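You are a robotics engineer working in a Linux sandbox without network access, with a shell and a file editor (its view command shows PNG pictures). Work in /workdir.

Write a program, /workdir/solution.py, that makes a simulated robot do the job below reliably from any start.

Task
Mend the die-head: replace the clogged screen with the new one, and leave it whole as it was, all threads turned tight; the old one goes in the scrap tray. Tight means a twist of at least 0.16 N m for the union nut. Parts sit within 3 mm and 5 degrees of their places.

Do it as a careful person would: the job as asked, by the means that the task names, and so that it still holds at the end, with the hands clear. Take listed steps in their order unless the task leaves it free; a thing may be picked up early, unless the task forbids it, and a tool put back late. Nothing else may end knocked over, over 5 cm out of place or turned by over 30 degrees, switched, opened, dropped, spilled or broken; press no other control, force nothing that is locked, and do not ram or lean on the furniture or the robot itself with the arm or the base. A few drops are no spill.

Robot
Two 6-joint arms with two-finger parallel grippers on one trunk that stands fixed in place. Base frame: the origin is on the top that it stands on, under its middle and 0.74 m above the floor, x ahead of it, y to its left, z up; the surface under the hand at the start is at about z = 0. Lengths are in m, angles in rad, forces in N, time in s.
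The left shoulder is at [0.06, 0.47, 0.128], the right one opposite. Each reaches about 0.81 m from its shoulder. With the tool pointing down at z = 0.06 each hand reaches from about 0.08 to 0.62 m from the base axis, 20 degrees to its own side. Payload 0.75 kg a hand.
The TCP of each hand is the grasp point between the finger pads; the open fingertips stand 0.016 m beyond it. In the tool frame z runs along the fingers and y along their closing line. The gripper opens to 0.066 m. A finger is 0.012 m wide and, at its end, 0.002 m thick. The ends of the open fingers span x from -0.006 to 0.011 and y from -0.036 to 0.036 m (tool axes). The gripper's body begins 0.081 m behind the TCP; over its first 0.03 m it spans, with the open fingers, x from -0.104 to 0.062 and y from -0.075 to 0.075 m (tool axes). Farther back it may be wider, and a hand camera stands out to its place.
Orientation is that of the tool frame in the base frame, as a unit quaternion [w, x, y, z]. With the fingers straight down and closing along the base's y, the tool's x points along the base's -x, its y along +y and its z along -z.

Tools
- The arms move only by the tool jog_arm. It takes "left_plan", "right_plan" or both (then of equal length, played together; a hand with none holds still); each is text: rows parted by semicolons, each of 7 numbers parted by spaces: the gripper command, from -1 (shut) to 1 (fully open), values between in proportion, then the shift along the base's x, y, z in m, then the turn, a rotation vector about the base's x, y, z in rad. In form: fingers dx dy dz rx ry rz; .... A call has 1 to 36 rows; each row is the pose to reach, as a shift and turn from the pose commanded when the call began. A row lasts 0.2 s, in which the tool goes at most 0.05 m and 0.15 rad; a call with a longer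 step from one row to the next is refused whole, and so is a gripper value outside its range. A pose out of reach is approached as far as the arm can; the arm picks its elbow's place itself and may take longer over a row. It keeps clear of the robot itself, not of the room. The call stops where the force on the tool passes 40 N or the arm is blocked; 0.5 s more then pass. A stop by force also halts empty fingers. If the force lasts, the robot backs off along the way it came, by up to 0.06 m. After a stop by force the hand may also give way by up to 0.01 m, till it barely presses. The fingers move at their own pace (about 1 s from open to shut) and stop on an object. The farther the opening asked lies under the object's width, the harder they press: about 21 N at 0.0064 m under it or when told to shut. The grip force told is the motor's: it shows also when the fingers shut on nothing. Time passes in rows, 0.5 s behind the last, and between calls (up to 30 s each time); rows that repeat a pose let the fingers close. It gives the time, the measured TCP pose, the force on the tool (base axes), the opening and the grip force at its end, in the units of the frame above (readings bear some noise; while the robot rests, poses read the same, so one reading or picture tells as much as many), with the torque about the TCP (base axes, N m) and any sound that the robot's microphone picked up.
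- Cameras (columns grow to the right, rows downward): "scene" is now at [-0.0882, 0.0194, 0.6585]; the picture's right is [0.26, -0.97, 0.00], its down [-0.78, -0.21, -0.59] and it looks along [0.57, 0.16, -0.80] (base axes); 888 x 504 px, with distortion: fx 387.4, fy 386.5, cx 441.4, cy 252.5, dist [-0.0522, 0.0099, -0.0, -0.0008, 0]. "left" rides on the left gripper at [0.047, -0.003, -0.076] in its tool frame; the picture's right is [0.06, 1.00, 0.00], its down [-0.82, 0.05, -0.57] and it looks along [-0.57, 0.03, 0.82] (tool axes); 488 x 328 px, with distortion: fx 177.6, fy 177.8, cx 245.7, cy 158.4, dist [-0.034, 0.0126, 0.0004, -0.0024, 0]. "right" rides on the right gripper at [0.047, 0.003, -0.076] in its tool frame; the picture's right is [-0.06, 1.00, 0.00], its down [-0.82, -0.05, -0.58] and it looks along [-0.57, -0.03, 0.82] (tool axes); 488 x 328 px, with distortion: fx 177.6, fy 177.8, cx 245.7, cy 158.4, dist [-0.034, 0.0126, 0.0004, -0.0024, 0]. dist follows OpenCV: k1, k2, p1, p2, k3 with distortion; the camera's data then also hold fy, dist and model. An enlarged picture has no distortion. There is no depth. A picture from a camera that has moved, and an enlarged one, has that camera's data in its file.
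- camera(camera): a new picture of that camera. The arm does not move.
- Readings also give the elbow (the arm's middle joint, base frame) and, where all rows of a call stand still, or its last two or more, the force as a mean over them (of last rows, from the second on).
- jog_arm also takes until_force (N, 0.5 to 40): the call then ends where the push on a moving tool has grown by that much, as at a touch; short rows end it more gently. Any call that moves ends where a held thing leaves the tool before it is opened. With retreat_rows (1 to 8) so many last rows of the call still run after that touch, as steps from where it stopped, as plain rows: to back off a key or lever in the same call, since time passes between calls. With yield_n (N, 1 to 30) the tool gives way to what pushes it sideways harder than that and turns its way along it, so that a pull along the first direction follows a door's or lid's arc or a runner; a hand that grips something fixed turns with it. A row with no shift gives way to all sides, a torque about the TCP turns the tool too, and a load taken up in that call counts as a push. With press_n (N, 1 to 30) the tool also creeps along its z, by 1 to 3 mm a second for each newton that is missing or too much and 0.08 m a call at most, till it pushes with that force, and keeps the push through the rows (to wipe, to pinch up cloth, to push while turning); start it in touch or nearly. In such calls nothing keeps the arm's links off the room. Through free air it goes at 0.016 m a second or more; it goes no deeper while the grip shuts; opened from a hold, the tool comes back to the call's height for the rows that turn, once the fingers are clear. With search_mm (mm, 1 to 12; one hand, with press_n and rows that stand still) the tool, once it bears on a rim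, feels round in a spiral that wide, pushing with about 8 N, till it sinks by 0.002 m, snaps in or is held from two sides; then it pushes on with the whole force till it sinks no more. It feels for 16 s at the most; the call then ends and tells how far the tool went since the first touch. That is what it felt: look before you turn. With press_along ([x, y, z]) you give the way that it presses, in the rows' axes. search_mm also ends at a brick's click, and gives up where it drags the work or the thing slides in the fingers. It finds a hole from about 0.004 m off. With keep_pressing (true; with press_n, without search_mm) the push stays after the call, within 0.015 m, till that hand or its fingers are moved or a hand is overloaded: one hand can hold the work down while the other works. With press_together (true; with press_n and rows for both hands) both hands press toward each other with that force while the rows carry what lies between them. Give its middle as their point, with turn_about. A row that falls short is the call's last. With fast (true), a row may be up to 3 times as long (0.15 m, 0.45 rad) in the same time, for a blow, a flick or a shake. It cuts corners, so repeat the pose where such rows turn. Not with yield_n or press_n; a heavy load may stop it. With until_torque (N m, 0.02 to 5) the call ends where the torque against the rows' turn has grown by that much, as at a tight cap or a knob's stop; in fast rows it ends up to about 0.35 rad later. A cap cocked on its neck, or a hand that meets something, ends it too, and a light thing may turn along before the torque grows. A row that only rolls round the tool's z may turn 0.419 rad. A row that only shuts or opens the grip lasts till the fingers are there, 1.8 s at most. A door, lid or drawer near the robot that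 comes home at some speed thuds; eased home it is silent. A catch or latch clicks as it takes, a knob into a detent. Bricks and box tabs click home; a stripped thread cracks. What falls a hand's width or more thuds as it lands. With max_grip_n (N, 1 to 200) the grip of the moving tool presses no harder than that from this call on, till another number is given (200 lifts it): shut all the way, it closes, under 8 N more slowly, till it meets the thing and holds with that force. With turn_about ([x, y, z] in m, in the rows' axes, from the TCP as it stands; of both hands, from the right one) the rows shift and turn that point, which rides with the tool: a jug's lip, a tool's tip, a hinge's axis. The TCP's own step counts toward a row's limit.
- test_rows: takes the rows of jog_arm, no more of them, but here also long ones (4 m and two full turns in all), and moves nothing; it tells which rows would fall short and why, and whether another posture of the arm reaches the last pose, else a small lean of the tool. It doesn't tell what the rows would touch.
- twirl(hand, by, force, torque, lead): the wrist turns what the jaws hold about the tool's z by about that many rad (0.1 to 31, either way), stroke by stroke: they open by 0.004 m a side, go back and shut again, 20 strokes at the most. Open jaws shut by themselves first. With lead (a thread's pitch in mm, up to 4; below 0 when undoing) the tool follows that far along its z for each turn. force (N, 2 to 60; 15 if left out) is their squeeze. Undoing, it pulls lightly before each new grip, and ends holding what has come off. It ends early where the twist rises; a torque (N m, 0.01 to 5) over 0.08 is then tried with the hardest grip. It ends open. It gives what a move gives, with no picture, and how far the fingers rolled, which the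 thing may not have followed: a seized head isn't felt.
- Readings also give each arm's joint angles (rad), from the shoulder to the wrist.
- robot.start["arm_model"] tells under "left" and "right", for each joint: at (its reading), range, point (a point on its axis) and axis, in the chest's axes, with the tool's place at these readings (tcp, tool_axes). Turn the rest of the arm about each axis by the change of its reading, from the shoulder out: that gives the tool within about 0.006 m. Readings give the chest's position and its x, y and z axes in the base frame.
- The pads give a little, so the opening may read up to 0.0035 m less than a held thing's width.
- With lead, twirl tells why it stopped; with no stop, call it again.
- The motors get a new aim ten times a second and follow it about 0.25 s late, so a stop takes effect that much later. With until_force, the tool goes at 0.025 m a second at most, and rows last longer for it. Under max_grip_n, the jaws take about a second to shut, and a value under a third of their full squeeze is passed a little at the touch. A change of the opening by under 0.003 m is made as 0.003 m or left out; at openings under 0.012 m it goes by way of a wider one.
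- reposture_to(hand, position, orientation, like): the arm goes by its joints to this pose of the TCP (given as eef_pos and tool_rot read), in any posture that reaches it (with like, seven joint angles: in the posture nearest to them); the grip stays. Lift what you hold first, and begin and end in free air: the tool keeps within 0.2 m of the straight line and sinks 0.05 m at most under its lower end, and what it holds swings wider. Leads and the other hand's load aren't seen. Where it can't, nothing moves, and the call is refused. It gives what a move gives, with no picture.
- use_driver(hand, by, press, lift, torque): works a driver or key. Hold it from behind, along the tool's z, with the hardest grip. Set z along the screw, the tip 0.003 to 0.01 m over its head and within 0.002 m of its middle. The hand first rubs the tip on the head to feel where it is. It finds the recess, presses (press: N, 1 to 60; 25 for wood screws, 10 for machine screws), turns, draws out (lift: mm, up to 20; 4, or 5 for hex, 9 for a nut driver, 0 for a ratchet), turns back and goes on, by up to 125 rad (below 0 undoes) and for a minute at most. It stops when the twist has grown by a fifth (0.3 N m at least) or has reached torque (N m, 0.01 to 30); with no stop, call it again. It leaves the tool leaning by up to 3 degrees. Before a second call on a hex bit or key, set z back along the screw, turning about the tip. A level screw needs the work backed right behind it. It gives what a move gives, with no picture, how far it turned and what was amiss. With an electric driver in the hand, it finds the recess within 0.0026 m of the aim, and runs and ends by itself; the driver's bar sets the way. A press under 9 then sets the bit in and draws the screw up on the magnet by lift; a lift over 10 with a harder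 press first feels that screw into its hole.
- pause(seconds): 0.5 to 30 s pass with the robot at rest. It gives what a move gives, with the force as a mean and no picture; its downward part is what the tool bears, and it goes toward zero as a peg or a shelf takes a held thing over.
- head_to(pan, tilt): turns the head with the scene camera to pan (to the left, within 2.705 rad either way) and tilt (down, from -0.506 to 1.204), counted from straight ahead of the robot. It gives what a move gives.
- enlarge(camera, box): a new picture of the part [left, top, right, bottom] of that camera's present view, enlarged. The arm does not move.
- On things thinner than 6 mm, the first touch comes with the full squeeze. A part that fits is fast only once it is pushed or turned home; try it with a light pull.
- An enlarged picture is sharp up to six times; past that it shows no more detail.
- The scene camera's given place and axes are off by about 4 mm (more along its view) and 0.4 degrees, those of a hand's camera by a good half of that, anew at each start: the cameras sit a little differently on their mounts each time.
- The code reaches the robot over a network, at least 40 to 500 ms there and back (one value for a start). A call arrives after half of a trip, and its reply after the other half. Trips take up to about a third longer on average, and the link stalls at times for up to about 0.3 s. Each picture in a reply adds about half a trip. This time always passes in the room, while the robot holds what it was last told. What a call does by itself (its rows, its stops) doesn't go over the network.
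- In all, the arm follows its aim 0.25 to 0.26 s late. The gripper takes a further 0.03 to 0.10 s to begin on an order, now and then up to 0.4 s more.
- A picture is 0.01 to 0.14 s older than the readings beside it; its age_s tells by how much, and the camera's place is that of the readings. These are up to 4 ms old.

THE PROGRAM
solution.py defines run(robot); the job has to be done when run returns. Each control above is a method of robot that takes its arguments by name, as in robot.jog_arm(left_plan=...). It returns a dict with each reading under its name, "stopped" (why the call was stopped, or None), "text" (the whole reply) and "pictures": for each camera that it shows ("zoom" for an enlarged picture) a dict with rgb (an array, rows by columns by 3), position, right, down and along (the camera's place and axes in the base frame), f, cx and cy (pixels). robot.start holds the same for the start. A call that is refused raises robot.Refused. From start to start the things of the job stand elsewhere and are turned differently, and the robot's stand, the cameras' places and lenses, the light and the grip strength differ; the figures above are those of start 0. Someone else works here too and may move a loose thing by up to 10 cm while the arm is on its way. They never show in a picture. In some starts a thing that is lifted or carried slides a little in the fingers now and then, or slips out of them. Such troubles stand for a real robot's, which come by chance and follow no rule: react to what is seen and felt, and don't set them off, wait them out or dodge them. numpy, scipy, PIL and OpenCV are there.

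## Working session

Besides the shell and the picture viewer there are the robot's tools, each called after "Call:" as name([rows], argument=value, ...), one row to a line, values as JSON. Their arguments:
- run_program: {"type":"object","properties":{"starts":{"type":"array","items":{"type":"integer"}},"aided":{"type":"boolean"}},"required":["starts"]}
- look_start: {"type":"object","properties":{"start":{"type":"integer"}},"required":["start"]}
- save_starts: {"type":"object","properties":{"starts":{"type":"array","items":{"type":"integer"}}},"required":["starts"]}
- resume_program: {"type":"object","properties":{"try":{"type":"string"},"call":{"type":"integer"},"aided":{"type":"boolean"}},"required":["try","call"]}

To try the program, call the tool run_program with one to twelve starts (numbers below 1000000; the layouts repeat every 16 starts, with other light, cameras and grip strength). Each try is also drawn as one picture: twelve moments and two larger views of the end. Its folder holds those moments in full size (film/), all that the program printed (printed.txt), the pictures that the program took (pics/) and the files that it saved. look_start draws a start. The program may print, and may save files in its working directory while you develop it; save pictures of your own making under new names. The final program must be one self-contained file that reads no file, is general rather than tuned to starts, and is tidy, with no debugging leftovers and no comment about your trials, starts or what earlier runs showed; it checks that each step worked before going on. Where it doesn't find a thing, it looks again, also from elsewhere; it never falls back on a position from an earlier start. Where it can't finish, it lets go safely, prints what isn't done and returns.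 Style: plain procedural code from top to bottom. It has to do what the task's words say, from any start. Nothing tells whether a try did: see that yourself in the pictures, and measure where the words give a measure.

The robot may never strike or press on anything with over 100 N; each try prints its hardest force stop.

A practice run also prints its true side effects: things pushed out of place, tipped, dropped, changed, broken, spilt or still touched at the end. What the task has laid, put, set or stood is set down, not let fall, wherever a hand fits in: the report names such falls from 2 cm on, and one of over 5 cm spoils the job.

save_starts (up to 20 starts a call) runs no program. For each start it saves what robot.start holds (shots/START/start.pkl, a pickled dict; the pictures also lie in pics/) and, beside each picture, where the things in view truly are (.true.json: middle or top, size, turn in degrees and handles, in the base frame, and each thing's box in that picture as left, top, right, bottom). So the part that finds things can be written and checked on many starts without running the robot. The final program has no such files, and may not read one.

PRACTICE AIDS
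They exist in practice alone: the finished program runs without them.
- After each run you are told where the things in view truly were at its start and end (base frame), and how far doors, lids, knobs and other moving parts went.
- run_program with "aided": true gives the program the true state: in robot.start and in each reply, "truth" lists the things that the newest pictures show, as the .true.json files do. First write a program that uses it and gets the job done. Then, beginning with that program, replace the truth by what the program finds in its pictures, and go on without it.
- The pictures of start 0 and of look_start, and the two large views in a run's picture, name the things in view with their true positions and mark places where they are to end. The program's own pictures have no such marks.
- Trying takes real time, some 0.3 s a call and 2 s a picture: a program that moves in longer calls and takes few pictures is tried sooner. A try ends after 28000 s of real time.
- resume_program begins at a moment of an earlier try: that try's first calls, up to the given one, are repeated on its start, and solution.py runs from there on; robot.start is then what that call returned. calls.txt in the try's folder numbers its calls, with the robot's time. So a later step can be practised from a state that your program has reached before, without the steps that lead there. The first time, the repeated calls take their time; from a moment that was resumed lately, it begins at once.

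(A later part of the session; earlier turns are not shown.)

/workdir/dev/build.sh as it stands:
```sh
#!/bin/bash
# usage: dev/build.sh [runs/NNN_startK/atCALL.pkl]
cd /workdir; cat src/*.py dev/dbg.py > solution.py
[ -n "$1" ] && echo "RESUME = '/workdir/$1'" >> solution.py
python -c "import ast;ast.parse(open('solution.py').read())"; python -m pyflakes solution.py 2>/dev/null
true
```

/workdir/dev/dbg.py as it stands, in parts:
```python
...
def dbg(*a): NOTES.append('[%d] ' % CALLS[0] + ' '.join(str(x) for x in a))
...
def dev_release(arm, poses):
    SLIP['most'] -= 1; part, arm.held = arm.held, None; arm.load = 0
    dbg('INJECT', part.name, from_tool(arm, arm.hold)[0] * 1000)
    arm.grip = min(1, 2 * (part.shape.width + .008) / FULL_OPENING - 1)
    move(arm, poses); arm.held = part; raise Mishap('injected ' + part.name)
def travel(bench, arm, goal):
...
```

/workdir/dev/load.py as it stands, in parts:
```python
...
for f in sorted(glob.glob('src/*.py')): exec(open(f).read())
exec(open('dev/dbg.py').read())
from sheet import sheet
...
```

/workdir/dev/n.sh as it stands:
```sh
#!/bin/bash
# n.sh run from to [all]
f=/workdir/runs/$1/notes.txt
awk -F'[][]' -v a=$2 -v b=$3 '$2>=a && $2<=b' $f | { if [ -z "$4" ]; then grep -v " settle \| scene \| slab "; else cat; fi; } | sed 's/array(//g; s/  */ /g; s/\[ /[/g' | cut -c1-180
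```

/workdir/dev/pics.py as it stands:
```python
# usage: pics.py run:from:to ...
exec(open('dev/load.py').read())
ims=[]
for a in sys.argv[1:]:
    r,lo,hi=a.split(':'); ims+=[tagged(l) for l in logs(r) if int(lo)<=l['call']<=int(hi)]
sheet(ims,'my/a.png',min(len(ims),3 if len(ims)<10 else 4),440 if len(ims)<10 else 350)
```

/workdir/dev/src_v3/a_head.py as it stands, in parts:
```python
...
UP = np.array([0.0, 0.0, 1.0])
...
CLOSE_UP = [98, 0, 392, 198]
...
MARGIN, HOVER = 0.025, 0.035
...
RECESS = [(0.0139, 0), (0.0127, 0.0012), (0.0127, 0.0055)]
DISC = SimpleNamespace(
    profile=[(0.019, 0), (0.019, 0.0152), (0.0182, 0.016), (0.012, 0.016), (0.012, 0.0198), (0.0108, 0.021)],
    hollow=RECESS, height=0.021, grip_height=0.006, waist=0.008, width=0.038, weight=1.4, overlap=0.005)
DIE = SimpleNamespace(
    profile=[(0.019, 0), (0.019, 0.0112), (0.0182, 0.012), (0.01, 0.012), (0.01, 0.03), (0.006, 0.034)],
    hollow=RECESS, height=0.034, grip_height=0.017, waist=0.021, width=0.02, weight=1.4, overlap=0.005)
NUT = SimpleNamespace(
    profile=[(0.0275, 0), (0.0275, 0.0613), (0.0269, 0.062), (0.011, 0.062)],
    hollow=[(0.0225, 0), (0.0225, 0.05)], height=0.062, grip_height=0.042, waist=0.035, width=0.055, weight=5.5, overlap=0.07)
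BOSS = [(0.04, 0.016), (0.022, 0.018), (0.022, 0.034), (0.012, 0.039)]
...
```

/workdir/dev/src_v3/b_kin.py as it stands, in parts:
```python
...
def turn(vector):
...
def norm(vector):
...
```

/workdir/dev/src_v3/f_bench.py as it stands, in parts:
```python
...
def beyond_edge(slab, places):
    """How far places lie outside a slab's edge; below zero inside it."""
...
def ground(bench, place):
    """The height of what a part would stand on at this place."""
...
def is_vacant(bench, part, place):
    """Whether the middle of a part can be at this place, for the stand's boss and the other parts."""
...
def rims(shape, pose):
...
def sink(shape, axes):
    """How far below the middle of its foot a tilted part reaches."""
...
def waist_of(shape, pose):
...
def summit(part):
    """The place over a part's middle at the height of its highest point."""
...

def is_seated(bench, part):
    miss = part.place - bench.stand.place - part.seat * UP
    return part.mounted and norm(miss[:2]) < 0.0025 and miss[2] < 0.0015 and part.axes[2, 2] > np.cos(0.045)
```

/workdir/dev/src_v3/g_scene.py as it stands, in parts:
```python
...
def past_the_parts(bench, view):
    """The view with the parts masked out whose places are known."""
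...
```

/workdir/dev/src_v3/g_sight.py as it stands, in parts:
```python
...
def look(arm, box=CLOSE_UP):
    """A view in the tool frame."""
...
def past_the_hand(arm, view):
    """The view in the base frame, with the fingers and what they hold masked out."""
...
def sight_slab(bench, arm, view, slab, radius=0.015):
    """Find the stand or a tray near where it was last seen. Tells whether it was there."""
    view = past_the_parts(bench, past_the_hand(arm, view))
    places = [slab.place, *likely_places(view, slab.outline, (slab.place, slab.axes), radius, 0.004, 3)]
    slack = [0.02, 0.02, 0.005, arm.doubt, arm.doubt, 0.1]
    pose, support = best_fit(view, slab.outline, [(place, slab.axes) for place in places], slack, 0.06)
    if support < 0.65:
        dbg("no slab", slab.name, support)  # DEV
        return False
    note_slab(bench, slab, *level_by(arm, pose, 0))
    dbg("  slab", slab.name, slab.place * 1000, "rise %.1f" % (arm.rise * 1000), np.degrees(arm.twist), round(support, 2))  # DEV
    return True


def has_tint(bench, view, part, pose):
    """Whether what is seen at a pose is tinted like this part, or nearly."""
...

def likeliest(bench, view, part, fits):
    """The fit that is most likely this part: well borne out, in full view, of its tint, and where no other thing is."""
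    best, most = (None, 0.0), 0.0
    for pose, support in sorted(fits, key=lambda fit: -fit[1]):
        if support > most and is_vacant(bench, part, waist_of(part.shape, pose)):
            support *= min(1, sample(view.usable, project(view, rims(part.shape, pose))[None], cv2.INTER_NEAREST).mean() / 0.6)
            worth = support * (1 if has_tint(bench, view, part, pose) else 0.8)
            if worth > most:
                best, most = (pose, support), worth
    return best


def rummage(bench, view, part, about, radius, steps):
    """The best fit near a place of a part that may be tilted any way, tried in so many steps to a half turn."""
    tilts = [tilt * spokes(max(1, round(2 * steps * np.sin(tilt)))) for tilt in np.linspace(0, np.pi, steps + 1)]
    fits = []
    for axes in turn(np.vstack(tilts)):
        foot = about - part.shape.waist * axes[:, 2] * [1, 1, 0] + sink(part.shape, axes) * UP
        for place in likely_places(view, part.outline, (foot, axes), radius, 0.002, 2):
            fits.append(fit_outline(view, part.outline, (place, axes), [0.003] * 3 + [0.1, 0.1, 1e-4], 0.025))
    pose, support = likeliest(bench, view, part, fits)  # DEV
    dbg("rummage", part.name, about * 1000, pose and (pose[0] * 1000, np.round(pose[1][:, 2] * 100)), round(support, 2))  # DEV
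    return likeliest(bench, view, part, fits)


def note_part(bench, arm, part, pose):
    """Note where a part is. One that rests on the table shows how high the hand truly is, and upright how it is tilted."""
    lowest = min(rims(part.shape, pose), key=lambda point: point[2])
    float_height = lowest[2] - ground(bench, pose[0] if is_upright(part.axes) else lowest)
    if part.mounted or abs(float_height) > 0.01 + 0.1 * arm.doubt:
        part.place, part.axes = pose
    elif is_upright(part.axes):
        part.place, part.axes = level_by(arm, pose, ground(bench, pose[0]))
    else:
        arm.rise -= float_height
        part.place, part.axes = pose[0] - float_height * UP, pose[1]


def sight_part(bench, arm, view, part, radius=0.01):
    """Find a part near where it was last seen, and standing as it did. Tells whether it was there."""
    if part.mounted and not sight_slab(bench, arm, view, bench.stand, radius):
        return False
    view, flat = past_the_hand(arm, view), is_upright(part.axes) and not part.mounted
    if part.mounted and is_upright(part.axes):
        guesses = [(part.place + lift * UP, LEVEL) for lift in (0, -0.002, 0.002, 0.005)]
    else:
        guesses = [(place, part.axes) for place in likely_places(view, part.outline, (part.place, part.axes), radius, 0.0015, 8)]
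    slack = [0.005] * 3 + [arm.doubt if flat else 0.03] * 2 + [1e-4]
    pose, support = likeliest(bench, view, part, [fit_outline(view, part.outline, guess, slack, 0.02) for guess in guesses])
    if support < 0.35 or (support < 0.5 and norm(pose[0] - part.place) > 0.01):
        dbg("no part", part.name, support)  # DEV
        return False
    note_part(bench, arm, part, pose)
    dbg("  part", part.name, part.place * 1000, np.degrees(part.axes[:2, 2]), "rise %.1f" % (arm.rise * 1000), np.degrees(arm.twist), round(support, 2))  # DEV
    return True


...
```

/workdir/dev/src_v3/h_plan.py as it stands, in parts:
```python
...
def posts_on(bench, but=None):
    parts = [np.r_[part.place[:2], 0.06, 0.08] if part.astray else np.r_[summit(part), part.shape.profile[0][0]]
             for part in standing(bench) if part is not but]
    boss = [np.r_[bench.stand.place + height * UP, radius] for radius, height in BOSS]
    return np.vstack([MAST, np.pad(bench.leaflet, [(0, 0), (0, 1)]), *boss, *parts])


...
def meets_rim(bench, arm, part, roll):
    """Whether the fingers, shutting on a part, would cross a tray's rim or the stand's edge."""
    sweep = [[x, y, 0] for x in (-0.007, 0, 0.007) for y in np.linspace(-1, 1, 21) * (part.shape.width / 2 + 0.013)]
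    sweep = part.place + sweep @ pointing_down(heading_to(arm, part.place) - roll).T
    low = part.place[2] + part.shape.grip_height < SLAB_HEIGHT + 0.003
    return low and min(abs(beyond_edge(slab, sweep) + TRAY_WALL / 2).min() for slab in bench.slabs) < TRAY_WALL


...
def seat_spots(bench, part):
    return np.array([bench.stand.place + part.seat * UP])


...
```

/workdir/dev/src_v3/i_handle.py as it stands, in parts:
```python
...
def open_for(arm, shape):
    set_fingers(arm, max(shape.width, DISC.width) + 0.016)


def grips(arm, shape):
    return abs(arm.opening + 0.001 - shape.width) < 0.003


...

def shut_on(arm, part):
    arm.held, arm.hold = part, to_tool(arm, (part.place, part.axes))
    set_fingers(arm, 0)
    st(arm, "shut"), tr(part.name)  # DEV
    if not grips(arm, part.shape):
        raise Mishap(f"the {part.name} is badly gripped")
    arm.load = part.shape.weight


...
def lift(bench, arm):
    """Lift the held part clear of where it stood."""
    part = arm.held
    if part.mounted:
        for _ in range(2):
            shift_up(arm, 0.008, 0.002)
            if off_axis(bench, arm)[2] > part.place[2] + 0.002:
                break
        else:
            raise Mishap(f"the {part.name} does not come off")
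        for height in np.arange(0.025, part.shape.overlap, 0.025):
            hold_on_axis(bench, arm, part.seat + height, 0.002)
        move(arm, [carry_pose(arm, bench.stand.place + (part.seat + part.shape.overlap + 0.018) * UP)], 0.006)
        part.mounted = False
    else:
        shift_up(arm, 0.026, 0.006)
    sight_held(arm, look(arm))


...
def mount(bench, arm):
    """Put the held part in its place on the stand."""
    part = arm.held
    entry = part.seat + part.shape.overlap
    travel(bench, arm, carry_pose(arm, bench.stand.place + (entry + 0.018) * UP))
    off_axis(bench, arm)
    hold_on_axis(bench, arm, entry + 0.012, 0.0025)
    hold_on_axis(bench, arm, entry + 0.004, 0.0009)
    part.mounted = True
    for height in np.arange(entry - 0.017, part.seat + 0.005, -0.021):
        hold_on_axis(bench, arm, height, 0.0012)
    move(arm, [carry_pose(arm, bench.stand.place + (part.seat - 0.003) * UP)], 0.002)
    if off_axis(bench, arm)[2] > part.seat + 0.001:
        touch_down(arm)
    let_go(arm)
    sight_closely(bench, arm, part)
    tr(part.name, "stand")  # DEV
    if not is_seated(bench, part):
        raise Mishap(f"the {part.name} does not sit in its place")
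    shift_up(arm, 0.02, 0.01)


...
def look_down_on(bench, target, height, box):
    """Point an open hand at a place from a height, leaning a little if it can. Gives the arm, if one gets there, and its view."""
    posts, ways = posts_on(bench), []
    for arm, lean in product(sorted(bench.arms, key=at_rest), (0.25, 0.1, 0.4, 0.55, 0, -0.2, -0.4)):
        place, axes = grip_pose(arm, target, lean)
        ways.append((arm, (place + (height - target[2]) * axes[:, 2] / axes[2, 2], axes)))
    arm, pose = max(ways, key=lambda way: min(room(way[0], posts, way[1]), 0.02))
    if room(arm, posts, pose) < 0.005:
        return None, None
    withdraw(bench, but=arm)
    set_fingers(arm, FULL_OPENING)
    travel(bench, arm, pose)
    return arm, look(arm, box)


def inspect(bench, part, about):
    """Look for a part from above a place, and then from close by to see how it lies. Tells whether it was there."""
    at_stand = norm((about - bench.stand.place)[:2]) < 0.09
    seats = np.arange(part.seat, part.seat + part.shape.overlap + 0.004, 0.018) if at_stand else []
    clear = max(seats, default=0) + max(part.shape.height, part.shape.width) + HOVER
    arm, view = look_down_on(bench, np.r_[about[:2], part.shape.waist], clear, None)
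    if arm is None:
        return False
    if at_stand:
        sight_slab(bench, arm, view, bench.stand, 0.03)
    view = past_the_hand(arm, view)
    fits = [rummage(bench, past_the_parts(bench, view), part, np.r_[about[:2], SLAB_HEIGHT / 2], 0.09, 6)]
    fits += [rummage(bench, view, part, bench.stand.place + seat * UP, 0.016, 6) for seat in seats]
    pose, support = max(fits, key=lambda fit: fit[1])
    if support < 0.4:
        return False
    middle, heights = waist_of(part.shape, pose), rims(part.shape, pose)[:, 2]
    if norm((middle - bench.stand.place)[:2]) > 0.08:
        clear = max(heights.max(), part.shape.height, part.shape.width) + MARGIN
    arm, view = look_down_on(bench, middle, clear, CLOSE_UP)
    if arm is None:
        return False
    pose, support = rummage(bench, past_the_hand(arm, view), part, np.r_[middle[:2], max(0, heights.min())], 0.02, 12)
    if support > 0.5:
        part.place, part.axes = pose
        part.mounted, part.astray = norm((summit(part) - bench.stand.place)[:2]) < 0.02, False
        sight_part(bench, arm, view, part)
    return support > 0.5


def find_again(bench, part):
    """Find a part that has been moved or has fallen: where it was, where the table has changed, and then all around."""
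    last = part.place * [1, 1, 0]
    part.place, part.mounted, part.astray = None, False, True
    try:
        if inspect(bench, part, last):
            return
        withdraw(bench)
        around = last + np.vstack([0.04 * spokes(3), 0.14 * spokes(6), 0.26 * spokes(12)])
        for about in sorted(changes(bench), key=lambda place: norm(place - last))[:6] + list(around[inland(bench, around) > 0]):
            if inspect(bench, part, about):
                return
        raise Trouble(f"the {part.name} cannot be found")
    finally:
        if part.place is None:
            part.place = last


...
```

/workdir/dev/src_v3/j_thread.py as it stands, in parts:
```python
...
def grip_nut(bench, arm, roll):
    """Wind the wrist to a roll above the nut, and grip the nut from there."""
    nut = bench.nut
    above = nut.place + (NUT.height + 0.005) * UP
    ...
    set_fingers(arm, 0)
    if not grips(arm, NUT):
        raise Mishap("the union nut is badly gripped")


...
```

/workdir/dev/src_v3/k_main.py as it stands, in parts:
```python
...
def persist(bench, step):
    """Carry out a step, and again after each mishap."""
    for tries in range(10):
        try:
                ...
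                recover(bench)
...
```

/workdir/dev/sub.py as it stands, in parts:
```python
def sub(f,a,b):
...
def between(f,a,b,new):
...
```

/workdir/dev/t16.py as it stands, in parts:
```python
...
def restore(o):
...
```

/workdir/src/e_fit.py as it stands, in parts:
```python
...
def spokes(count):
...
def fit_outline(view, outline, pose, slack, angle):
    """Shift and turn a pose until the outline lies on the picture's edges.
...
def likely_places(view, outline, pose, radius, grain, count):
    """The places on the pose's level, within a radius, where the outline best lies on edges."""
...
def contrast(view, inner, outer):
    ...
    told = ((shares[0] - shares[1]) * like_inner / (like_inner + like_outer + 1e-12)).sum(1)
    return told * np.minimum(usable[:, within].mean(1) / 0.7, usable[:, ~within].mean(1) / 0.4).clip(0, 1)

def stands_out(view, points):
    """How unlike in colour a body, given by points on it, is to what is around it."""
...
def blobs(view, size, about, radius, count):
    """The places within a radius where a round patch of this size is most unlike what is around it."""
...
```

```bash
cd /workdir; cat > dev/t18.py <<'EOF'
import sys; sys.argv=sys.argv[:1]
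exec(open('dev/t16.py').read())
F=pickle.load(open('my/feats.pkl','rb')); np.set_printoptions(precision=2)
R={}
for o,f in zip(C,F):
    if o['wide'] or not len(f): continue
    b,a,v,part=restore(o); so=np.array([stands_out(v,rims(part.shape,p)) for p,s in o['fits'][:25]]).clip(0)
    ok=(f[:,1]<.008)&(f[:,2]<12)&(f[:,3]>0); far=(f[:,1]>.03)&(f[:,3]>0); tint=np.where(f[:,4]>0,1,.7)
    W=np.array([f[:,0]*so**e*tint for e in (1,.7,.5)])
    if ok.any(): R.setdefault((o['name'],'true'),[]).append(W[:,ok].max(1))
    if far.any(): R.setdefault((o['name'],'false'),[]).append(W[:,far].max(1))
    if ok.any() and W[1,ok].max()<.45: print(o['r'],o['call'],o['name'],f[ok][0,:5],so[ok][0],o['l']['truth'][o['name']].get('tilt'))
    if far.any() and W[1,far].max()>.33: k=W[1,far].argmax(); print('  F',o['r'],o['call'],o['name'],f[far][k,:8],so[far][k])
for k in sorted(R): print(k,len(R[k]),*np.percentile(R[k],[0,10,50] if k[1]=='true' else [50,90,100],axis=0).T)
EOF
python dev/t18.py
```

```text
025_start13 198 union nut [0.43 0.01 5.32 1.   1.  ] 0.6256004922746665 70
025_start13 207 union nut [0.52 0.   7.41 1.   1.  ] 0.6973587803502017 70
  F 025_start13 213 union nut [0.59 0.09 9.7  1.   0.   1.   1.   0.08] 0.7802480493549525
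  F 025_start13 236 union nut [ 0.67  0.48 63.74  1.    1.    0.91  0.89  0.01] 0.41980011810886964
  F 025_start13 242 union nut [ 0.63  0.06 37.    1.    1.    1.    1.   -0.  ] 0.6748978355705572
025_start13 266 union nut [0.47 0.   7.62 1.   1.  ] 0.6651212915602976 70
  F 025_start13 272 union nut [ 0.77  0.1  45.29  1.    0.    0.72  0.8   0.05] 0.6603658345699145
  F 025_start13 278 union nut [ 0.61  0.09 31.23  1.    0.    0.95  0.83  0.09] 0.7609220156059773
025_start13 307 union nut [0.35 0.   0.43 1.   1.  ] 0.5817535573131762 70
025_start13 316 union nut [0.47 0.   9.53 1.   1.  ] 0.6516562733478783 70
  F 025_start13 325 union nut [ 0.47  0.08 22.32  1.    1.    0.75  0.63  0.  ] 0.80554224464357
  F 025_start13 331 union nut [ 0.57  0.09 31.04  1.    0.    0.95  0.83  0.09] 0.7595172048584806
  F 025_start13 343 union nut [ 0.68  0.48 63.17  1.    1.    0.91  0.91  0.01] 0.40889105899292355
  F 025_start13 349 union nut [ 0.59  0.08 55.12  1.    1.    1.    1.    0.03] 0.814396736788058
  F 025_start13 367 union nut [0.49 0.08 0.82 1.   1.   1.   1.   0.  ] 0.5996163743577689
  F 025_start13 376 union nut [0.7  0.08 8.32 1.   1.   0.97 0.93 0.  ] 0.5443864557954853
  F 025_start13 382 union nut [0.53 0.07 8.89 1.   1.   0.83 0.65 0.03] 0.6474137720852027
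  F 025_start13 406 union nut [ 0.73  0.1  46.05  1.    0.    0.78  0.81  0.05] 0.6204514411891555
  F 025_start13 415 union nut [0.64 0.13 6.32 1.   0.   1.   1.   0.01] 0.6707001834350103
  F 025_start13 421 union nut [ 0.4   0.08 22.47  1.    1.    0.77  0.65  0.  ] 0.8063763314031449
  F 025_start13 427 union nut [ 0.5   0.09 17.66  1.    0.    0.88  0.76  0.09] 0.9497142734979402
025_start13 433 union nut [0.49 0.   7.29 1.   1.  ] 0.6869649596498378 70
  F 025_start13 445 union nut [ 0.67  0.48 64.43  1.    1.    0.88  0.89  0.01] 0.4307261198761975
  F 025_start13 451 union nut [ 0.61  0.07 34.31  1.    0.    0.95  0.9   0.09] 0.7062887153118547
  F 025_start13 463 union nut [ 0.66  0.09 32.72  1.    0.    0.92  0.77  0.09] 0.7769638173815423
  F 025_start13 493 union nut [ 0.61  0.29 13.53  1.    1.    1.    1.    0.01] 0.5511744545698753
  F 025_start13 523 union nut [ 0.63  0.08 30.65  1.    1.    0.94  0.81  0.01] 0.5040212385033578
  F 025_start13 532 union nut [ 0.6   0.08 29.95  1.    1.    0.84  0.74  0.  ] 0.5306820650068358
  F 025_start13 550 union nut [ 0.65  0.13 43.23  1.    0.    0.88  0.87  0.01] 0.7574470569361669
  F 025_start13 568 union nut [0.65 0.14 1.7  1.   1.   0.86 0.87 0.01] 0.6358514963022609
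  F 025_start13 586 union nut [ 0.5   0.08 62.9   1.    1.    1.    1.    0.03] 0.8075138761682831
  F 025_start13 604 union nut [0.51 0.08 7.59 1.   1.   1.   1.   0.01] 0.546580413322271
  F 025_start13 616 union nut [ 0.51  0.08 13.89  1.    1.    0.83  0.76  0.01] 0.7300814160155215
  F 025_start13 622 union nut [0.6  0.09 9.24 1.   0.   1.   1.   0.1 ] 0.7916007294821651
025_start13 628 union nut [0.46 0.   6.41 1.   1.  ] 0.6865271560442164 71
  F 025_start13 637 union nut [ 0.68  0.48 63.09  1.    1.    0.91  0.9   0.01] 0.4366692945571096
025_start13 649 union nut [0.37 0.01 6.37 1.   1.  ] 0.6515368246288962 71
  F 025_start13 655 union nut [0.59 0.1  8.99 1.   0.   0.98 0.98 0.08] 0.8543950253571219
  F 027_start15 277 new screen [ 0.52  0.04 34.08  1.    1.    1.    1.    0.01] 0.5401963510126071
  F 027_start15 347 new screen [ 0.53  0.03 34.99  1.    1.    1.    1.    0.01] 0.5878812300630436
('breaker plate', 'false') 4 [0.14 0.18 0.2 ] [0.2  0.23 0.24] [0.26 0.28 0.29]
('breaker plate', 'true') 6 [0.47 0.48 0.49] [0.56 0.56 0.58] [0.62 0.63 0.65]
('clogged screen', 'false') 8 [0.15 0.19 0.24] [0.19 0.23 0.29] [0.22 0.27 0.33]
('clogged screen', 'true') 3 [0.78 0.78 0.8 ] [0.79 0.79 0.8 ] [0.79 0.79 0.8 ]
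('new screen', 'false') 26 [0.17 0.24 0.31] [0.23 0.31 0.36] [0.28 0.38 0.4 ]
('new screen', 'true') 19 [0.51 0.67 0.74] [0.52 0.68 0.74] [0.52 0.68 0.75]
('strand die', 'false') 18 [0.14 0.17 0.19] [0.19 0.22 0.22] [0.23 0.26 0.26]
('strand die', 'true') 12 [0.49 0.55 0.77] [0.49 0.55 0.77] [0.49 0.56 0.77]
('union nut', 'false') 47 [0.3  0.38 0.48] [0.35 0.42 0.51] [0.37 0.45 0.53]
('union nut', 'true') 10 [0.2  0.24 0.31] [0.24 0.27 0.35] [0.27 0.29 0.38]
```

```bash
cd /workdir; cat > /tmp/e.py <<'EOF'
exec(open('/workdir/dev/sub.py').read())
between('src/g_sight.py','def likeliest','def note_part','''def likeliest(bench, view, part, fits):
    """The fit that is most likely this part, and its worth. It should be well borne out, where no other
    thing is, unlike what is around it, and of the part's tint. The part's own seat is likelier than elsewhere."""
    best, most = None, 0.0
    for pose, support in sorted(fits, key=lambda fit: -fit[1]):
        if support > max(0.35, 0.75 * most) and is_vacant(bench, part, waist_of(part.shape, pose)):
            worth = support * stands_out(view, rims(part.shape, pose)) ** 0.7
            worth *= 1 if has_tint(bench, view, part, pose) else 0.75
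            worth *= 1 + 0.35 * np.clip(2 - norm(pose[0] - seat_of(bench, part)) / 0.003, 0, 1)
            if worth > 1.05 * most:
                best, most = pose, worth
    return best, most


def rummage(bench, view, part, about, steps):
    """The best fit of a part that rests near a place, tilted any way, tried in so many steps to a half turn."""
    tilts = [tilt * spokes(max(1, round(2 * steps * np.sin(tilt)))) for tilt in np.linspace(0, np.pi, steps + 1)]
    fits = []
    for axes in turn(np.vstack(tilts)):
        foot = about - part.shape.waist * axes[:, 2] * [1, 1, 0] + sink(part.shape, axes) * UP
        for place in likely_places(view, part.outline, (foot, axes), 0.02, 0.002, 2):
            fits.append(fit_outline(view, part.outline, (place, axes), [0.003] * 3 + [0.1, 0.1, 1e-4], 0.025))
    pose, support = likeliest(bench, view, part, fits)  # DEV
    dbg("rummage", part.name, about * 1000, pose and (pose[0] * 1000, np.round(pose[1][:, 2] * 100)), round(support, 2))  # DEV
    return pose, support  # DEV
    return likeliest(bench, view, part, fits)


''')
sub('src/g_sight.py','''    pose, support = likeliest(bench, view, part, [fit_outline(view, part.outline, guess, slack, 0.02) for guess in guesses])
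    if support < 0.35 or (support < 0.5 and norm(pose[0] - part.place) > 0.01):
        dbg("no part", part.name, support)  # DEV''','''    pose, worth = likeliest(bench, view, part, [fit_outline(view, part.outline, guess, slack, 0.02) for guess in guesses])
    if worth < 0.22 or (worth < 0.38 and norm(pose[0] - part.place) > 0.01):
        dbg("no part", part.name, worth)  # DEV''')
sub('src/g_sight.py','''"rise %.1f" % (arm.rise * 1000), np.degrees(arm.twist), round(support, 2))  # DEV
    return True


def sight_held''','''"rise %.1f" % (arm.rise * 1000), np.degrees(arm.twist), round(worth, 2))  # DEV
    return True


def sight_held''')
sub('src/e_fit.py','''    return told * np.minimum(usable[:, within].mean(1) / 0.7, usable[:, ~within].mean(1) / 0.4).clip(0, 1)''',
'''    return told.clip(0) * np.minimum(usable[:, within].mean(1) / 0.7, usable[:, ~within].mean(1) / 0.4).clip(0, 1)''')
sub('src/f_bench.py','''def is_seated(bench, part):
    miss = part.place - bench.stand.place - part.seat * UP
''','''def seat_of(bench, part):
    return bench.stand.place + part.seat * UP


def is_seated(bench, part):
    miss = part.place - seat_of(bench, part)
''')
sub('src/h_plan.py','np.array([bench.stand.place + part.seat * UP])','np.array([seat_of(bench, part)])')
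sub('src/a_head.py','''hollow=RECESS, height=0.021, grip_height=0.006, waist=0.008, width=0.038, weight=1.4, overlap=0.005)''',
'''hollow=RECESS, radius=0.019, height=0.021, waist=0.008,
    grip_height=0.006, grip_width=0.038, weight=1.4, overlap=0.005)''')
sub('src/a_head.py','''hollow=RECESS, height=0.034, grip_height=0.017, waist=0.021, width=0.02, weight=1.4, overlap=0.005)''',
'''hollow=RECESS, radius=0.019, height=0.034, waist=0.007,
    grip_height=0.017, grip_width=0.02, weight=1.4, overlap=0.005)''')
sub('src/a_head.py','''hollow=[(0.0225, 0), (0.0225, 0.05)], height=0.062, grip_height=0.042, waist=0.035, width=0.055, weight=5.5, overlap=0.07)''',
'''hollow=[(0.0225, 0), (0.0225, 0.05)], radius=0.0275, height=0.062, waist=0.035,
    grip_height=0.042, grip_width=0.055, weight=5.5, overlap=0.07)''')
sub('src/h_plan.py','part.shape.profile[0][0]]','part.shape.radius]')
sub('src/h_plan.py','part.shape.width / 2 + 0.013','part.shape.grip_width / 2 + 0.013')
sub('src/i_handle.py','max(shape.width, DISC.width) + 0.016','2 * shape.radius + 0.016')
sub('src/i_handle.py','''def grips(arm, shape):
    return abs(arm.opening + 0.001 - shape.width) < 0.003''','''def grips(arm, width):
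    return abs(arm.opening + 0.001 - width) < 0.003''')
sub('src/i_handle.py','def shut_on(arm, part):','def shut_on(arm, part, width):')
sub('src/i_handle.py','if not grips(arm, part.shape):','if not grips(arm, width):')
sub('src/i_handle.py','''0.0012)
    shut_on(arm, part)''','''0.0012)
    shut_on(arm, part, part.shape.grip_width)''')
sub('src/i_handle.py','''0.0015)
    shut_on(arm, part)''','''0.0015)
    shut_on(arm, part, 2 * part.shape.radius)''')
sub('src/j_thread.py','grips(arm, NUT)','grips(arm, NUT.grip_width)')
sub('src/i_handle.py','bench.stand.place + (part.seat + part.shape.overlap + 0.018) * UP','seat_of(bench, part) + (part.shape.overlap + 0.018) * UP')
sub('src/i_handle.py','bench.stand.place + (part.seat - 0.003) * UP','seat_of(bench, part) - 0.003 * UP')
between('src/i_handle.py','def inspect','def find_again','''def look_closer(bench, part, pose, height):
    """See from close by whether a part lies at a pose, and how. Near the stand, the hand keeps its height."""
    middle, heights = waist_of(part.shape, pose), rims(part.shape, pose)[:, 2]
    if norm((middle - bench.stand.place)[:2]) > 0.08:
        height = max(heights.max(), part.shape.height, 2 * part.shape.radius) + MARGIN
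    arm, view = look_down_on(bench, middle, height, CLOSE_UP)
    if arm is None:
        return False
    pose, worth = rummage(bench, past_the_hand(arm, view), part, np.r_[middle[:2], max(0, heights.min())], 12)
    if worth > 0.47:
        part.place, part.axes = pose
        part.mounted, part.astray = norm((summit(part) - bench.stand.place)[:2]) < 0.02, False
        sight_part(bench, arm, view, part)
    return worth > 0.47


def inspect(bench, part, about):
    """Look for a part from above a place, and follow up the best leads. Tells whether it was there."""
    at_stand = norm((about - bench.stand.place)[:2]) < 0.09
    seats = np.arange(part.seat, part.seat + part.shape.overlap + 0.004, 0.018) if at_stand else []
    height = max(seats, default=0) + max(part.shape.height, 2 * part.shape.radius) + HOVER
    arm, view = look_down_on(bench, np.r_[about[:2], part.shape.waist], height, None)
    if arm is None:
        return False
    view = past_the_hand(arm, view)
    free_view = past_the_parts(bench, view)
    places = blobs(free_view, part.shape.radius, np.r_[about[:2], part.shape.radius], 0.1, 4)
    leads = [rummage(bench, free_view, part, np.r_[place[:2], ground(bench, place)], 6) for place in places]
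    leads += [rummage(bench, view, part, bench.stand.place + seat * UP, 6) for seat in seats]
    leads.sort(key=lambda lead: -lead[1])
    return any(look_closer(bench, part, pose, height) for pose, worth in leads[:3] if worth > 0.3)


''')
sub('src/i_handle.py','''    travel(bench, arm, pose)
    return arm, look(arm, box)
''','''    travel(bench, arm, pose)
    view = look(arm, box)
    if beyond_edge(bench.stand, target) < 0.03:
        sight_slab(bench, arm, view, bench.stand, 0.03)
    return arm, view
''')
sub('src/k_main.py','for tries in range(10):','for tries in range(12):')
sub('dev/dbg.py','(part.shape.width + .008)','(arm.opening + .009)')
EOF
python /tmp/e.py; grep -n "\.width" src/*.py
cat > dev/t19.py <<'EOF'
# new wide search on logged pictures
import sys; sys.argv=sys.argv[:1]
exec(open('dev/t16.py').read())
from multiprocessing import Pool
def work(o):
    b,a,v,part=restore(o); t=o['l']['truth'][o['name']]; c=np.array(t['centre']); t0=time.time()
    places=blobs(v,part.shape.radius,np.r_[o['about'][:2],part.shape.radius],.1,4)
    leads=sorted([rummage(b,v,part,np.r_[p[:2],ground(b,p)],6) for p in places],key=lambda l:-l[1])
    return '%s %d %s d%.0f tilt %s: '%(o['r'],o['call'],o['name'],norm((c-o['about'])[:2])*1e3,t.get('tilt'))+' | '.join('%.2f d%.0f t%.0f'%(w,norm((p[0]+p[1][:,2]*part.shape.height/2-c)[:2])*1e3,np.degrees(np.arccos(p[1][2,2]))) for p,w in leads if w>.3)+' (%.0fs)'%(time.time()-t0)
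if __name__=='__main__':
    S=[o for o in C if o['wide'] and not o['seat'] and o['r'].startswith('027')]
    with Pool(2) as p:
        for s in p.imap(work,S[::2]): print(s,flush=True)
EOF
OMP_NUM_THREADS=1 timeout 570 python dev/t19.py
```

```text
027_start10 222 strand die d101 tilt 116:  (14s)
027_start10 237 breaker plate d28 tilt 0: 0.35 d33 t122 | 0.34 d46 t99 | 0.32 d29 t39 (13s)
027_start10 261 strand die d203 tilt 116:  (14s)
027_start10 276 breaker plate d27 tilt 0: 0.40 d46 t52 | 0.33 d32 t125 | 0.31 d69 t57 (13s)
027_start10 300 strand die d208 tilt 116:  (13s)
027_start10 324 strand die d227 tilt 116: 0.38 d187 t115 (14s)
027_start10 339 breaker plate d27 tilt 0: 0.40 d47 t97 | 0.38 d31 t123 | 0.33 d29 t145 | 0.30 d78 t95 (14s)
027_start10 363 strand die d208 tilt 116:  (13s)
027_start10 375 clogged screen d0 tilt 0: 0.33 d75 t91 (14s)
027_start10 402 strand die d225 tilt 116: 0.31 d192 t70 (13s)
027_start10 429 strand die d167 tilt 116:  (13s)
027_start10 454 strand die d197 tilt 116:  (13s)
027_start10 481 strand die d114 tilt 116:  (13s)
027_start11 229 strand die d51 tilt 116: 0.53 d10 t114 (12s)
027_start11 294 strand die d53 tilt 116: 0.69 d5 t115 (13s)
027_start11 352 strand die d21 tilt 116: 0.39 d4 t114 (13s)
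027_start11 388 strand die d8 tilt 0: 0.74 d2 t1 (12s)
027_start11 456 breaker plate d59 tilt 39: 0.58 d18 t139 (12s)
027_start12 94 new screen d59 tilt 0: 0.51 d2 t4 | 0.36 d26 t57 | 0.36 d37 t57 | 0.33 d37 t60 (14s)
027_start12 262 union nut d50 tilt 0: 0.77 d1 t1 | 0.75 d1 t1 (9s)
027_start12 304 breaker plate d2 tilt 0: 0.30 d51 t57 (12s)
027_start12 319 breaker plate d44 tilt 0: 0.52 d52 t94 | 0.32 d31 t120 (14s)
027_start12 352 strand die d77 tilt 76: 0.63 d0 t78 (13s)
027_start12 402 strand die d18 tilt 115: 0.71 d2 t115 (13s)
027_start12 434 strand die d51 tilt 116: 0.38 d1 t122 (13s)
027_start15 37 new screen d4 tilt 0: 0.76 d2 t1 | 0.46 d46 t60 | 0.31 d53 t60 (14s)
027_start15 97 new screen d11 tilt 180: 0.65 d2 t178 | 0.34 d46 t126 (13s)
027_start15 141 new screen d4 tilt 90: 0.65 d3 t90 | 0.43 d74 t41 (13s)
027_start15 199 new screen d92 tilt 180: 0.81 d1 t175 (12s)
027_start15 265 new screen d3 tilt 90: 0.54 d9 t94 | 0.40 d54 t49 (14s)
027_start15 312 new screen d28 tilt 90: 0.38 d10 t96 | 0.37 d106 t126 | 0.35 d55 t126 | 0.34 d3 t90 (12s)
027_start15 344 new screen d32 tilt 90: 0.42 d7 t96 (14s)
```

```bash
cd /workdir; dev/build.sh; echo "SLIP.update(carry=.45, axis=.1, seed=1)" >> solution.py
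```

```text
(no output)
```

Call:
run_program(starts=[10,12,15,3], aided=true)

```text
start 10: the program ran to its end; ended at 1233 s after 674 calls; force stops 0; side effects: none; picture: runs/028_start10/film.png
truly, at the start (base frame, m): die head stand middle [0.416, 0.205, 0.02], turned 113.0 degrees; new screen middle [0.417, -0.283, 0.015], turned 3.0 degrees; strand die middle [0.416, 0.205, 0.083], turned 113.0 degrees; union nut middle [0.416, 0.205, 0.053], turned 113.0 degrees; scrap tray top [0.528, -0.019, 0.004], turned 68.0 degrees; die head leaflet middle [0.158, -0.061, 0.133], turned 90.0 degrees; scrap tray middle [0.528, -0.019, 0.006], turned 68.0 degrees; spares tray middle [0.471, -0.306, 0.006], turned 99.0 degrees
truly, at the end (base frame, m): die head stand middle [0.416, 0.205, 0.02], turned 113.0 degrees; strand die middle [0.415, 0.205, 0.083], turned 114.0 degrees; union nut middle [0.416, 0.205, 0.053], turned -40.0 degrees; clogged screen middle [0.487, 0.039, 0.015], turned 105.0 degrees; scrap tray top [0.528, -0.019, 0.004], turned 68.0 degrees; spares tray middle [0.471, -0.306, 0.006], turned 99.0 degrees
Mishap: injected new screen
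Mishap: injected new screen
Mishap: injected new screen
Mishap: injected new screen
Mishap: injected new screen
Mishap: injected new screen
The new screen is in, the union nut is tight, and the clogged screen is in the scrap tray.
ENDED 674 t 1231.3

start 12: the program ran to its end; ended at 1055 s after 559 calls; force stops 0; side effects: none; picture: runs/028_start12/film.png
truly, at the start (base frame, m): die head stand middle [0.494, 0.258, 0.02], turned 122.0 degrees; new screen middle [0.445, -0.255, 0.015], turned 20.0 degrees; strand die middle [0.494, 0.258, 0.083], turned 122.0 degrees; union nut middle [0.494, 0.258, 0.053], turned 122.0 degrees; scrap tray top [0.515, -0.002, 0.004], turned -149.0 degrees; die head leaflet middle [0.217, -0.044, 0.133], turned 100.0 degrees; scrap tray middle [0.515, -0.002, 0.006], turned -149.0 degrees; spares tray middle [0.528, -0.263, 0.006], turned 109.0 degrees
truly, at the end (base frame, m): die head stand middle [0.461, 0.279, 0.02], turned 134.0 degrees; strand die middle [0.462, 0.279, 0.083], turned 140.0 degrees; union nut middle [0.461, 0.279, 0.053], turned -22.0 degrees; clogged screen middle [0.5, 0.026, 0.015], turned 114.0 degrees; scrap tray top [0.515, -0.002, 0.004], turned -149.0 degrees; spares tray middle [0.528, -0.263, 0.006], turned 109.0 degrees
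Mishap: injected union nut
Mishap: stopped in row 23 (left hand): the held thing left the tool; the commanded pose is now the measured one
Mishap: stopped in row 19 (left hand): the held thing left the tool; the commanded pose is now the measured one
Mishap: injected strand die
Mishap: injected union nut
The new screen is in, the union nut is tight, and the clogged screen is in the scrap tray.
ENDED 559 t 1054.2

start 15: the program ran to its end; ended at 640 s after 331 calls; force stops 0; side effects: none; picture: runs/028_start15/film.png
truly, at the start (base frame, m): die head stand middle [0.484, 0.22, 0.02], turned 87.0 degrees; new screen middle [0.422, -0.235, 0.015], turned -39.0 degrees; strand die middle [0.484, 0.22, 0.083], turned 87.0 degrees; union nut middle [0.484, 0.22, 0.053], turned 87.0 degrees; scrap tray top [0.485, -0.002, 0.004], turned -125.0 degrees; die head leaflet middle [0.187, -0.004, 0.133], turned 92.0 degrees; scrap tray middle [0.485, -0.002, 0.006], turned -125.0 degrees; spares tray middle [0.483, -0.286, 0.006], turned 82.0 degrees
truly, at the end (base frame, m): die head stand middle [0.484, 0.22, 0.02], turned 87.0 degrees; new screen middle [0.49, 0.373, 0.011], turned 21.0 degrees; breaker plate middle [0.484, 0.22, 0.061], turned 87.0 degrees; strand die middle [0.649, 0.293, 0.015], turned -49.0 degrees; union nut middle [0.384, 0.429, 0.031], turned 135.0 degrees; clogged screen middle [0.484, 0.22, 0.045], turned 87.0 degrees; scrap tray top [0.485, -0.002, 0.004], turned -125.0 degrees; spares tray middle [0.483, -0.286, 0.006], turned 82.0 degrees
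Mishap: injected strand die
Mishap: injected strand die
Stopped, because there is no room to pick up the strand die. Not done: Take off the union nut, the strand die and the breaker plate. Put the clogged screen in the scrap tray. Put on the new screen, the breaker plate, the strand die and the union nut. Tighten the union nut. Take the hands away and see that the clogged screen lies in the scrap tray.
ENDED 331 t 639.6

start 3: the program ran to its end; ended at 1637 s after 810 calls; force stops 0; side effects: none; picture: runs/028_start3/film.png
truly, at the start (base frame, m): die head stand middle [0.537, 0.226, 0.02], turned 112.0 degrees; strand die middle [0.537, 0.226, 0.083], turned 112.0 degrees; union nut middle [0.537, 0.226, 0.053], turned 112.0 degrees; scrap tray top [0.568, 0.01, 0.004], turned -74.0 degrees; die head leaflet middle [0.201, 0.08, 0.133], turned 82.0 degrees; scrap tray middle [0.568, 0.01, 0.006], turned -74.0 degrees; spares tray middle [0.548, -0.233, 0.006], turned 96.0 degrees
truly, at the end (base frame, m): die head stand middle [0.412, 0.307, 0.02], turned 165.0 degrees; strand die middle [0.412, 0.307, 0.083], turned 166.0 degrees; union nut middle [0.412, 0.307, 0.053], turned -165.0 degrees; clogged screen middle [0.61, 0.063, 0.015], turned -155.0 degrees; scrap tray top [0.568, 0.01, 0.004], turned -74.0 degrees; spares tray middle [0.548, -0.233, 0.006], turned 96.0 degrees
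Mishap: injected new screen
Mishap: injected new screen
Mishap: the new screen is not where it was
Mishap: injected new screen
Mishap: injected union nut
Mishap: stopped in row 17 (left hand): the held thing left the tool; the commanded pose is now the measured one
Mishap: stopped in row 16 (left hand): the held thing left the tool; the commanded pose is now the measured one
Mishap: stopped in row 24 (left hand): the held thing left the tool; the commanded pose is now the measured one
Mishap: stopped in row 18 (left hand): the held thing left the tool; the commanded pose is now the measured one
Mishap: stopped in row 15 (left hand): the held thing left the tool; the commanded pose is now the measured one
Mishap: stopped in row 22 (left hand): the held thing left the tool; the commanded pose is now the measured one
Mishap: stopped in row 23 (left hand): the held thing left the tool; the commanded pose is now the measured one
Mishap: injected strand die
Mishap: injected breaker plate
The new screen is in, the union nut is tight, and the clogged screen is in the scrap tray.
ENDED 810 t 1636.5
```

```bash
cd /workdir; grep -n "MISHAP\|INJECT\|=====" runs/028_start3/notes.txt | cut -c1-110 | sed -n 12,34p; n=$(grep "INJECT union" runs/028_start3/notes.txt | head -1 | sed 's/\[\([0-9]*\)\].*/\1/'); dev/n.sh 028_start3 $((n-4)) $((n+50))
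```

```text
128:[120] MISHAP injected new screen
130:[120] ===== fetch_new_screen 4 t 279.0
174:[166] ===== take_apart 0 t 364.0
313:[277] INJECT union nut [537.3 226.3  37.4]
314:[278] MISHAP injected union nut
316:[278] ===== take_apart 1 t 572.2
350:[305] MISHAP stopped in row 17 (left hand): the held thing left the tool; the commanded pose is now the me
352:[305] ===== take_apart 2 t 643.6
390:[331] MISHAP stopped in row 16 (left hand): the held thing left the tool; the commanded pose is now the me
392:[331] ===== take_apart 3 t 716.2
425:[354] MISHAP stopped in row 24 (left hand): the held thing left the tool; the commanded pose is now the me
427:[354] ===== take_apart 4 t 788.5
466:[381] MISHAP stopped in row 18 (left hand): the held thing left the tool; the commanded pose is now the me
468:[381] ===== take_apart 5 t 859.6
501:[404] MISHAP stopped in row 15 (left hand): the held thing left the tool; the commanded pose is now the me
503:[404] ===== take_apart 6 t 928.8
536:[427] MISHAP stopped in row 22 (left hand): the held thing left the tool; the commanded pose is now the me
538:[427] ===== take_apart 7 t 994.6
571:[450] MISHAP stopped in row 23 (left hand): the held thing left the tool; the commanded pose is now the me
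573:[450] ===== take_apart 8 t 1063.9
674:[523] INJECT strand die [311.1 457.1  26.3]
675:[524] MISHAP injected strand die
677:[524] ===== take_apart 9 t 1192.6
[274] part union nut [537.1 226.9 30.1] [-0.1 -0.1] rise 1.7 [-0.1 -0.8 0. ] 0.79
[274] aim [0.8 0.4 0.2]
[275] shut t 569.0 p [537. 226.1 88.7] F [12.2, -5.4, 0.7] open 0.0544 32.8
[275] truth [('union nut', [0.537, 0.226, 0.061], -40.0, 0)]
[277] held [11.8 0.1 57.4] [-11. 0.] 0.8 0.0544
[277] off axis [-0.3 -0.5 37.4] [-0.7 0.1]
[277] truth [('die head stand', [0.537, 0.226, 0.02], 112.0, 0), ('union nut', [0.536, 0.226, 0.069], -40.0, 1)]
[277] INJECT union nut [537.3 226.3 37.4]
[278] MISHAP injected union nut
[278] truth [('union nut', [0.537, 0.226, 0.061], -40.0, 0)]
[278] ===== take_apart 1 t 572.2
[284] travel left [308.5 547. 220. ] bow 0.00 top 218 room 25 edge 0
[289] travel left [511.7 248.6 215.6] bow 0.00 top 218 room 25 edge 0
[291] rummage union nut [526.1 251.3 12. ] ([512.2, 243.1, 34.7]), [84., 35., 41.])) 0.52
[291] rummage union nut [542.6 289.8 12. ] ([550.5, 246.1, 38.1]), [-40., 92., 0.])) 0.57
[291] rummage union nut [515.1 174.3 12. ] ([502.2, 221.8, 35. ]), [35., -80., 49.])) 0.47
[291] rummage union nut [564.6 262.3 12. ] ([515.2, 242.1, 33.8]), [81., 36., 47.])) 0.36
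[291] rummage union nut [538.3 226.5 30. ] ([538.9, 226.9, 28.9]), [-1., 0., 100.])) 0.8
[291] rummage union nut [538.3 226.5 48. ] ([538. , 227.5, 32.8]), [-2., 0., 100.])) 0.74
[291] rummage union nut [538.3 226.5 66. ] ([548.7, 244.2, 111.7]), [-82., -39., -41.])) 0.29
[291] rummage union nut [538.3 226.5 84. ] ([492.9, 254.2, 109.4]), [89., -44., -8.])) 0.33
[291] rummage union nut [538.3 226.5 102. ] None 0.0
[292] travel left [508.1 242.4 215.6] bow 0.00 top 215 room 25 edge 0
[294] rummage union nut [538.7 226.9 28.8] ([539.1, 226.9, 29.3]), [-0., 0., 100.])) 0.8
[294] part union nut [539.4 227. 29.4] [-0.4 0.1] rise 1.2 [0. -1.2 0. ] 0.82
[295] travel left [540.1 226.5 143.1] bow 0.00 top 206 room 25 edge 0
[297] part union nut [538.3 226.7 29.8] [-0.5 -0.1] rise 1.3 [-0.1 -1.2 0. ] 0.92
[299] part union nut [537.5 227.2 30.5] [-0.3 -0.2] rise 1.6 [-0.2 -1.1 0. ] 0.74
[299] aim [-1.7 0.9 0.6]
[303] part union nut [538. 227.5 30.1] [-0.5 -0.3] rise 1.0 [-0.3 -0.9 0. ] 0.71
[303] aim [-0.2 0.6 -1.6]
[305] !! jog_arm stopped in row 17 (left hand): the held thing left the tool; the commanded pose is now the measured one []
[305] MISHAP stopped in row 17 (left hand): the held thing left the tool; the commanded pose is now the measured one
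[305] truth [('union nut', [0.517, 0.241, 0.061], -38.0, 0)]
[305] ===== take_apart 2 t 643.6
[308] travel left [308.5 547. 220. ] bow 0.00 top 217 room 18 edge 0
[313] travel left [487.9 266.8 215.6] bow 0.00 top 216 room 25 edge 0
[315] rummage union nut [502.5 264.5 12. ] ([486.4, 266.8, 37.4]), [82., 36., 44.])) 0.47
[315] rummage union nut [519. 308.5 12. ] ([529.6, 262. , 38.3]), [-47., 88., -4.])) 0.54
[315] rummage union nut [497. 187.5 12. ] ([481.9, 234.5, 33.6]), [39., -77., 51.])) 0.48
[315] rummage union nut [464. 248. 12.] ([508.9, 253.8, 37.6]), [-87., -50., 5.])) 0.3
[315] rummage union nut [517.7 240.5 30. ] ([518. , 241.1, 29.9]), [-0., 0., 100.])) 0.79
[315] rummage union nut [517.7 240.5 48. ] ([513.1, 246.6, 36.5]), [3., -6., 100.])) 0.45
[315] rummage union nut [517.7 240.5 66. ] ([488.6, 278.9, 92.3]), [45., -77., 45.])) 0.38
[315] rummage union nut [517.7 240.5 84. ] ([486.3, 282. , 102.9]), [52., -85., -8.])) 0.26
[315] rummage union nut [517.7 240.5 102. ] None 0.0
[316] travel left [487.6 256.4 215.6] bow 0.00 top 217 room 25 edge 0
[318] rummage union nut [518. 241.2 29.9] ([518.4, 241.7, 29.4]), [0., 0., 100.])) 0.78
[318] part union nut [518.9 241.9 29.4] [-0. -0.1] rise 1.4 [-0. -1.1 0. ] 0.79
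[319] travel left [521.2 240.7 142.8] bow 0.00 top 207 room 25 edge 0
[321] part union nut [517.5 241.7 29.8] [-0.2 -0.2] rise 1.4 [-0.2 -1.1 0. ] 0.83
[324] part union nut [517.3 242.1 30.7] [-0.4 -0.4] rise 1.4 [-0.2 -1.1 0. ] 0.71
[324] aim [-0.8 -0.1 0.5]
[327] part union nut [517.8 242.4 30. ] [-0.4 -0.3] rise 0.8 [-0.3 -0.9 0. ] 0.67
[327] aim [1.4 0.3 1.7]
```

```bash
cd /workdir; sed -n '299,309p' runs/028_start3/calls.txt | cut -c1-700; dev/n.sh 028_start3 299 305 all; dev/n.sh 028_start3 450 480 | grep -v rummage; python dev/pics.py 028_start3:299:312 028_start3:327:331 && echo ok
```

```text
299 631.1 s enlarge
300 634.9 s jog_arm
301 636.5 s jog_arm
302 637.4 s jog_arm
303 637.5 s enlarge
304 639.3 s jog_arm
305 643.6 s jog_arm
306 644.3 s jog_arm
307 646.7 s jog_arm
308 648.5 s jog_arm
309 654.5 s jog_arm
[299] slab die-head [537.7 227.1 0. ] rise 1.6 [-0.2 -1.1 0. ] 0.99
[299] part union nut [537.5 227.2 30.5] [-0.3 -0.2] rise 1.6 [-0.2 -1.1 0. ] 0.74
[299] aim [-1.7 0.9 0.6]
[301] settle [-1.7 0.7 -5.4]
[302] settle [-0.7 0.3 -1.8]
[303] slab die-head [538.2 227.3 0. ] rise 1.0 [-0.3 -0.9 0. ] 0.99
[303] part union nut [538. 227.5 30.1] [-0.5 -0.3] rise 1.0 [-0.3 -0.9 0. ] 0.71
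[303] aim [-0.2 0.6 -1.6]
[305] !! jog_arm stopped in row 17 (left hand): the held thing left the tool; the commanded pose is now the measured one []
[305] MISHAP stopped in row 17 (left hand): the held thing left the tool; the commanded pose is now the measured one
[305] truth [('union nut', [0.517, 0.241, 0.061], -38.0, 0)]
[305] ===== take_apart 2 t 643.6
[450] !! jog_arm stopped in row 23 (left hand): the held thing left the tool; the commanded pose is now the measured one []
[450] MISHAP stopped in row 23 (left hand): the held thing left the tool; the commanded pose is now the measured one
[450] truth [('union nut', [0.412, 0.307, 0.061], 7.0, 0)]
[450] ===== take_apart 8 t 1063.9
[453] travel left [308.5 547. 220. ] bow 0.00 top 215 room 20 edge 0
[458] travel left [379.2 332.6 215.6] bow 0.00 top 217 room 25 edge 0
[461] travel left [383. 322.2 215.6] bow 0.00 top 217 room 25 edge 0
[463] part union nut [415. 307.8 29.2] [-0.3 0.2] rise 1.0 [-0.1 -1.2 0. ] 0.81
[464] travel left [418.7 306.2 142.4] bow 0.00 top 207 room 25 edge 0
[466] part union nut [412.9 307.7 30.2] [-0.2 0. ] rise 0.9 [-0.2 -1.2 0. ] 0.91
[468] part union nut [412.6 307.7 30.6] [-0.2 0.4] rise 1.3 [-0.2 -1.1 0. ] 0.69
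[468] aim [-0.7 -0.6 0.4]
[471] part union nut [413. 308.7 30.2] [-0.1 -0.4] rise 1.0 [-0.3 -0.8 0. ] 0.74
[471] aim [0.4 1.7 0.3]
[473] part union nut [413. 308.4 30.2] [-0. -0.3] rise 0.7 [-0.4 -0.6 0. ] 0.72
[473] aim [0.4 0.1 1.4]
[475] turned -3.20 [-0.05, -0.07, -0.16] [7.5, -4.1, 0.2] 0.0547
[478] part union nut [412. 307.7 30. ] [0.4 -0.2] rise 1.4 [-0.3 -0.7 0. ] 0.68
[478] NUT 30.00 [3.7 0. 15.7]
[478] truth [('die head stand', [0.412, 0.307, 0.02], 165.0, 0), ('union nut', [0.412, 0.307, 0.061], -170.0, 0)]
[480] way union nut left 0.0 0.0 [415. 490. 0.] ease 40 True
ok
```

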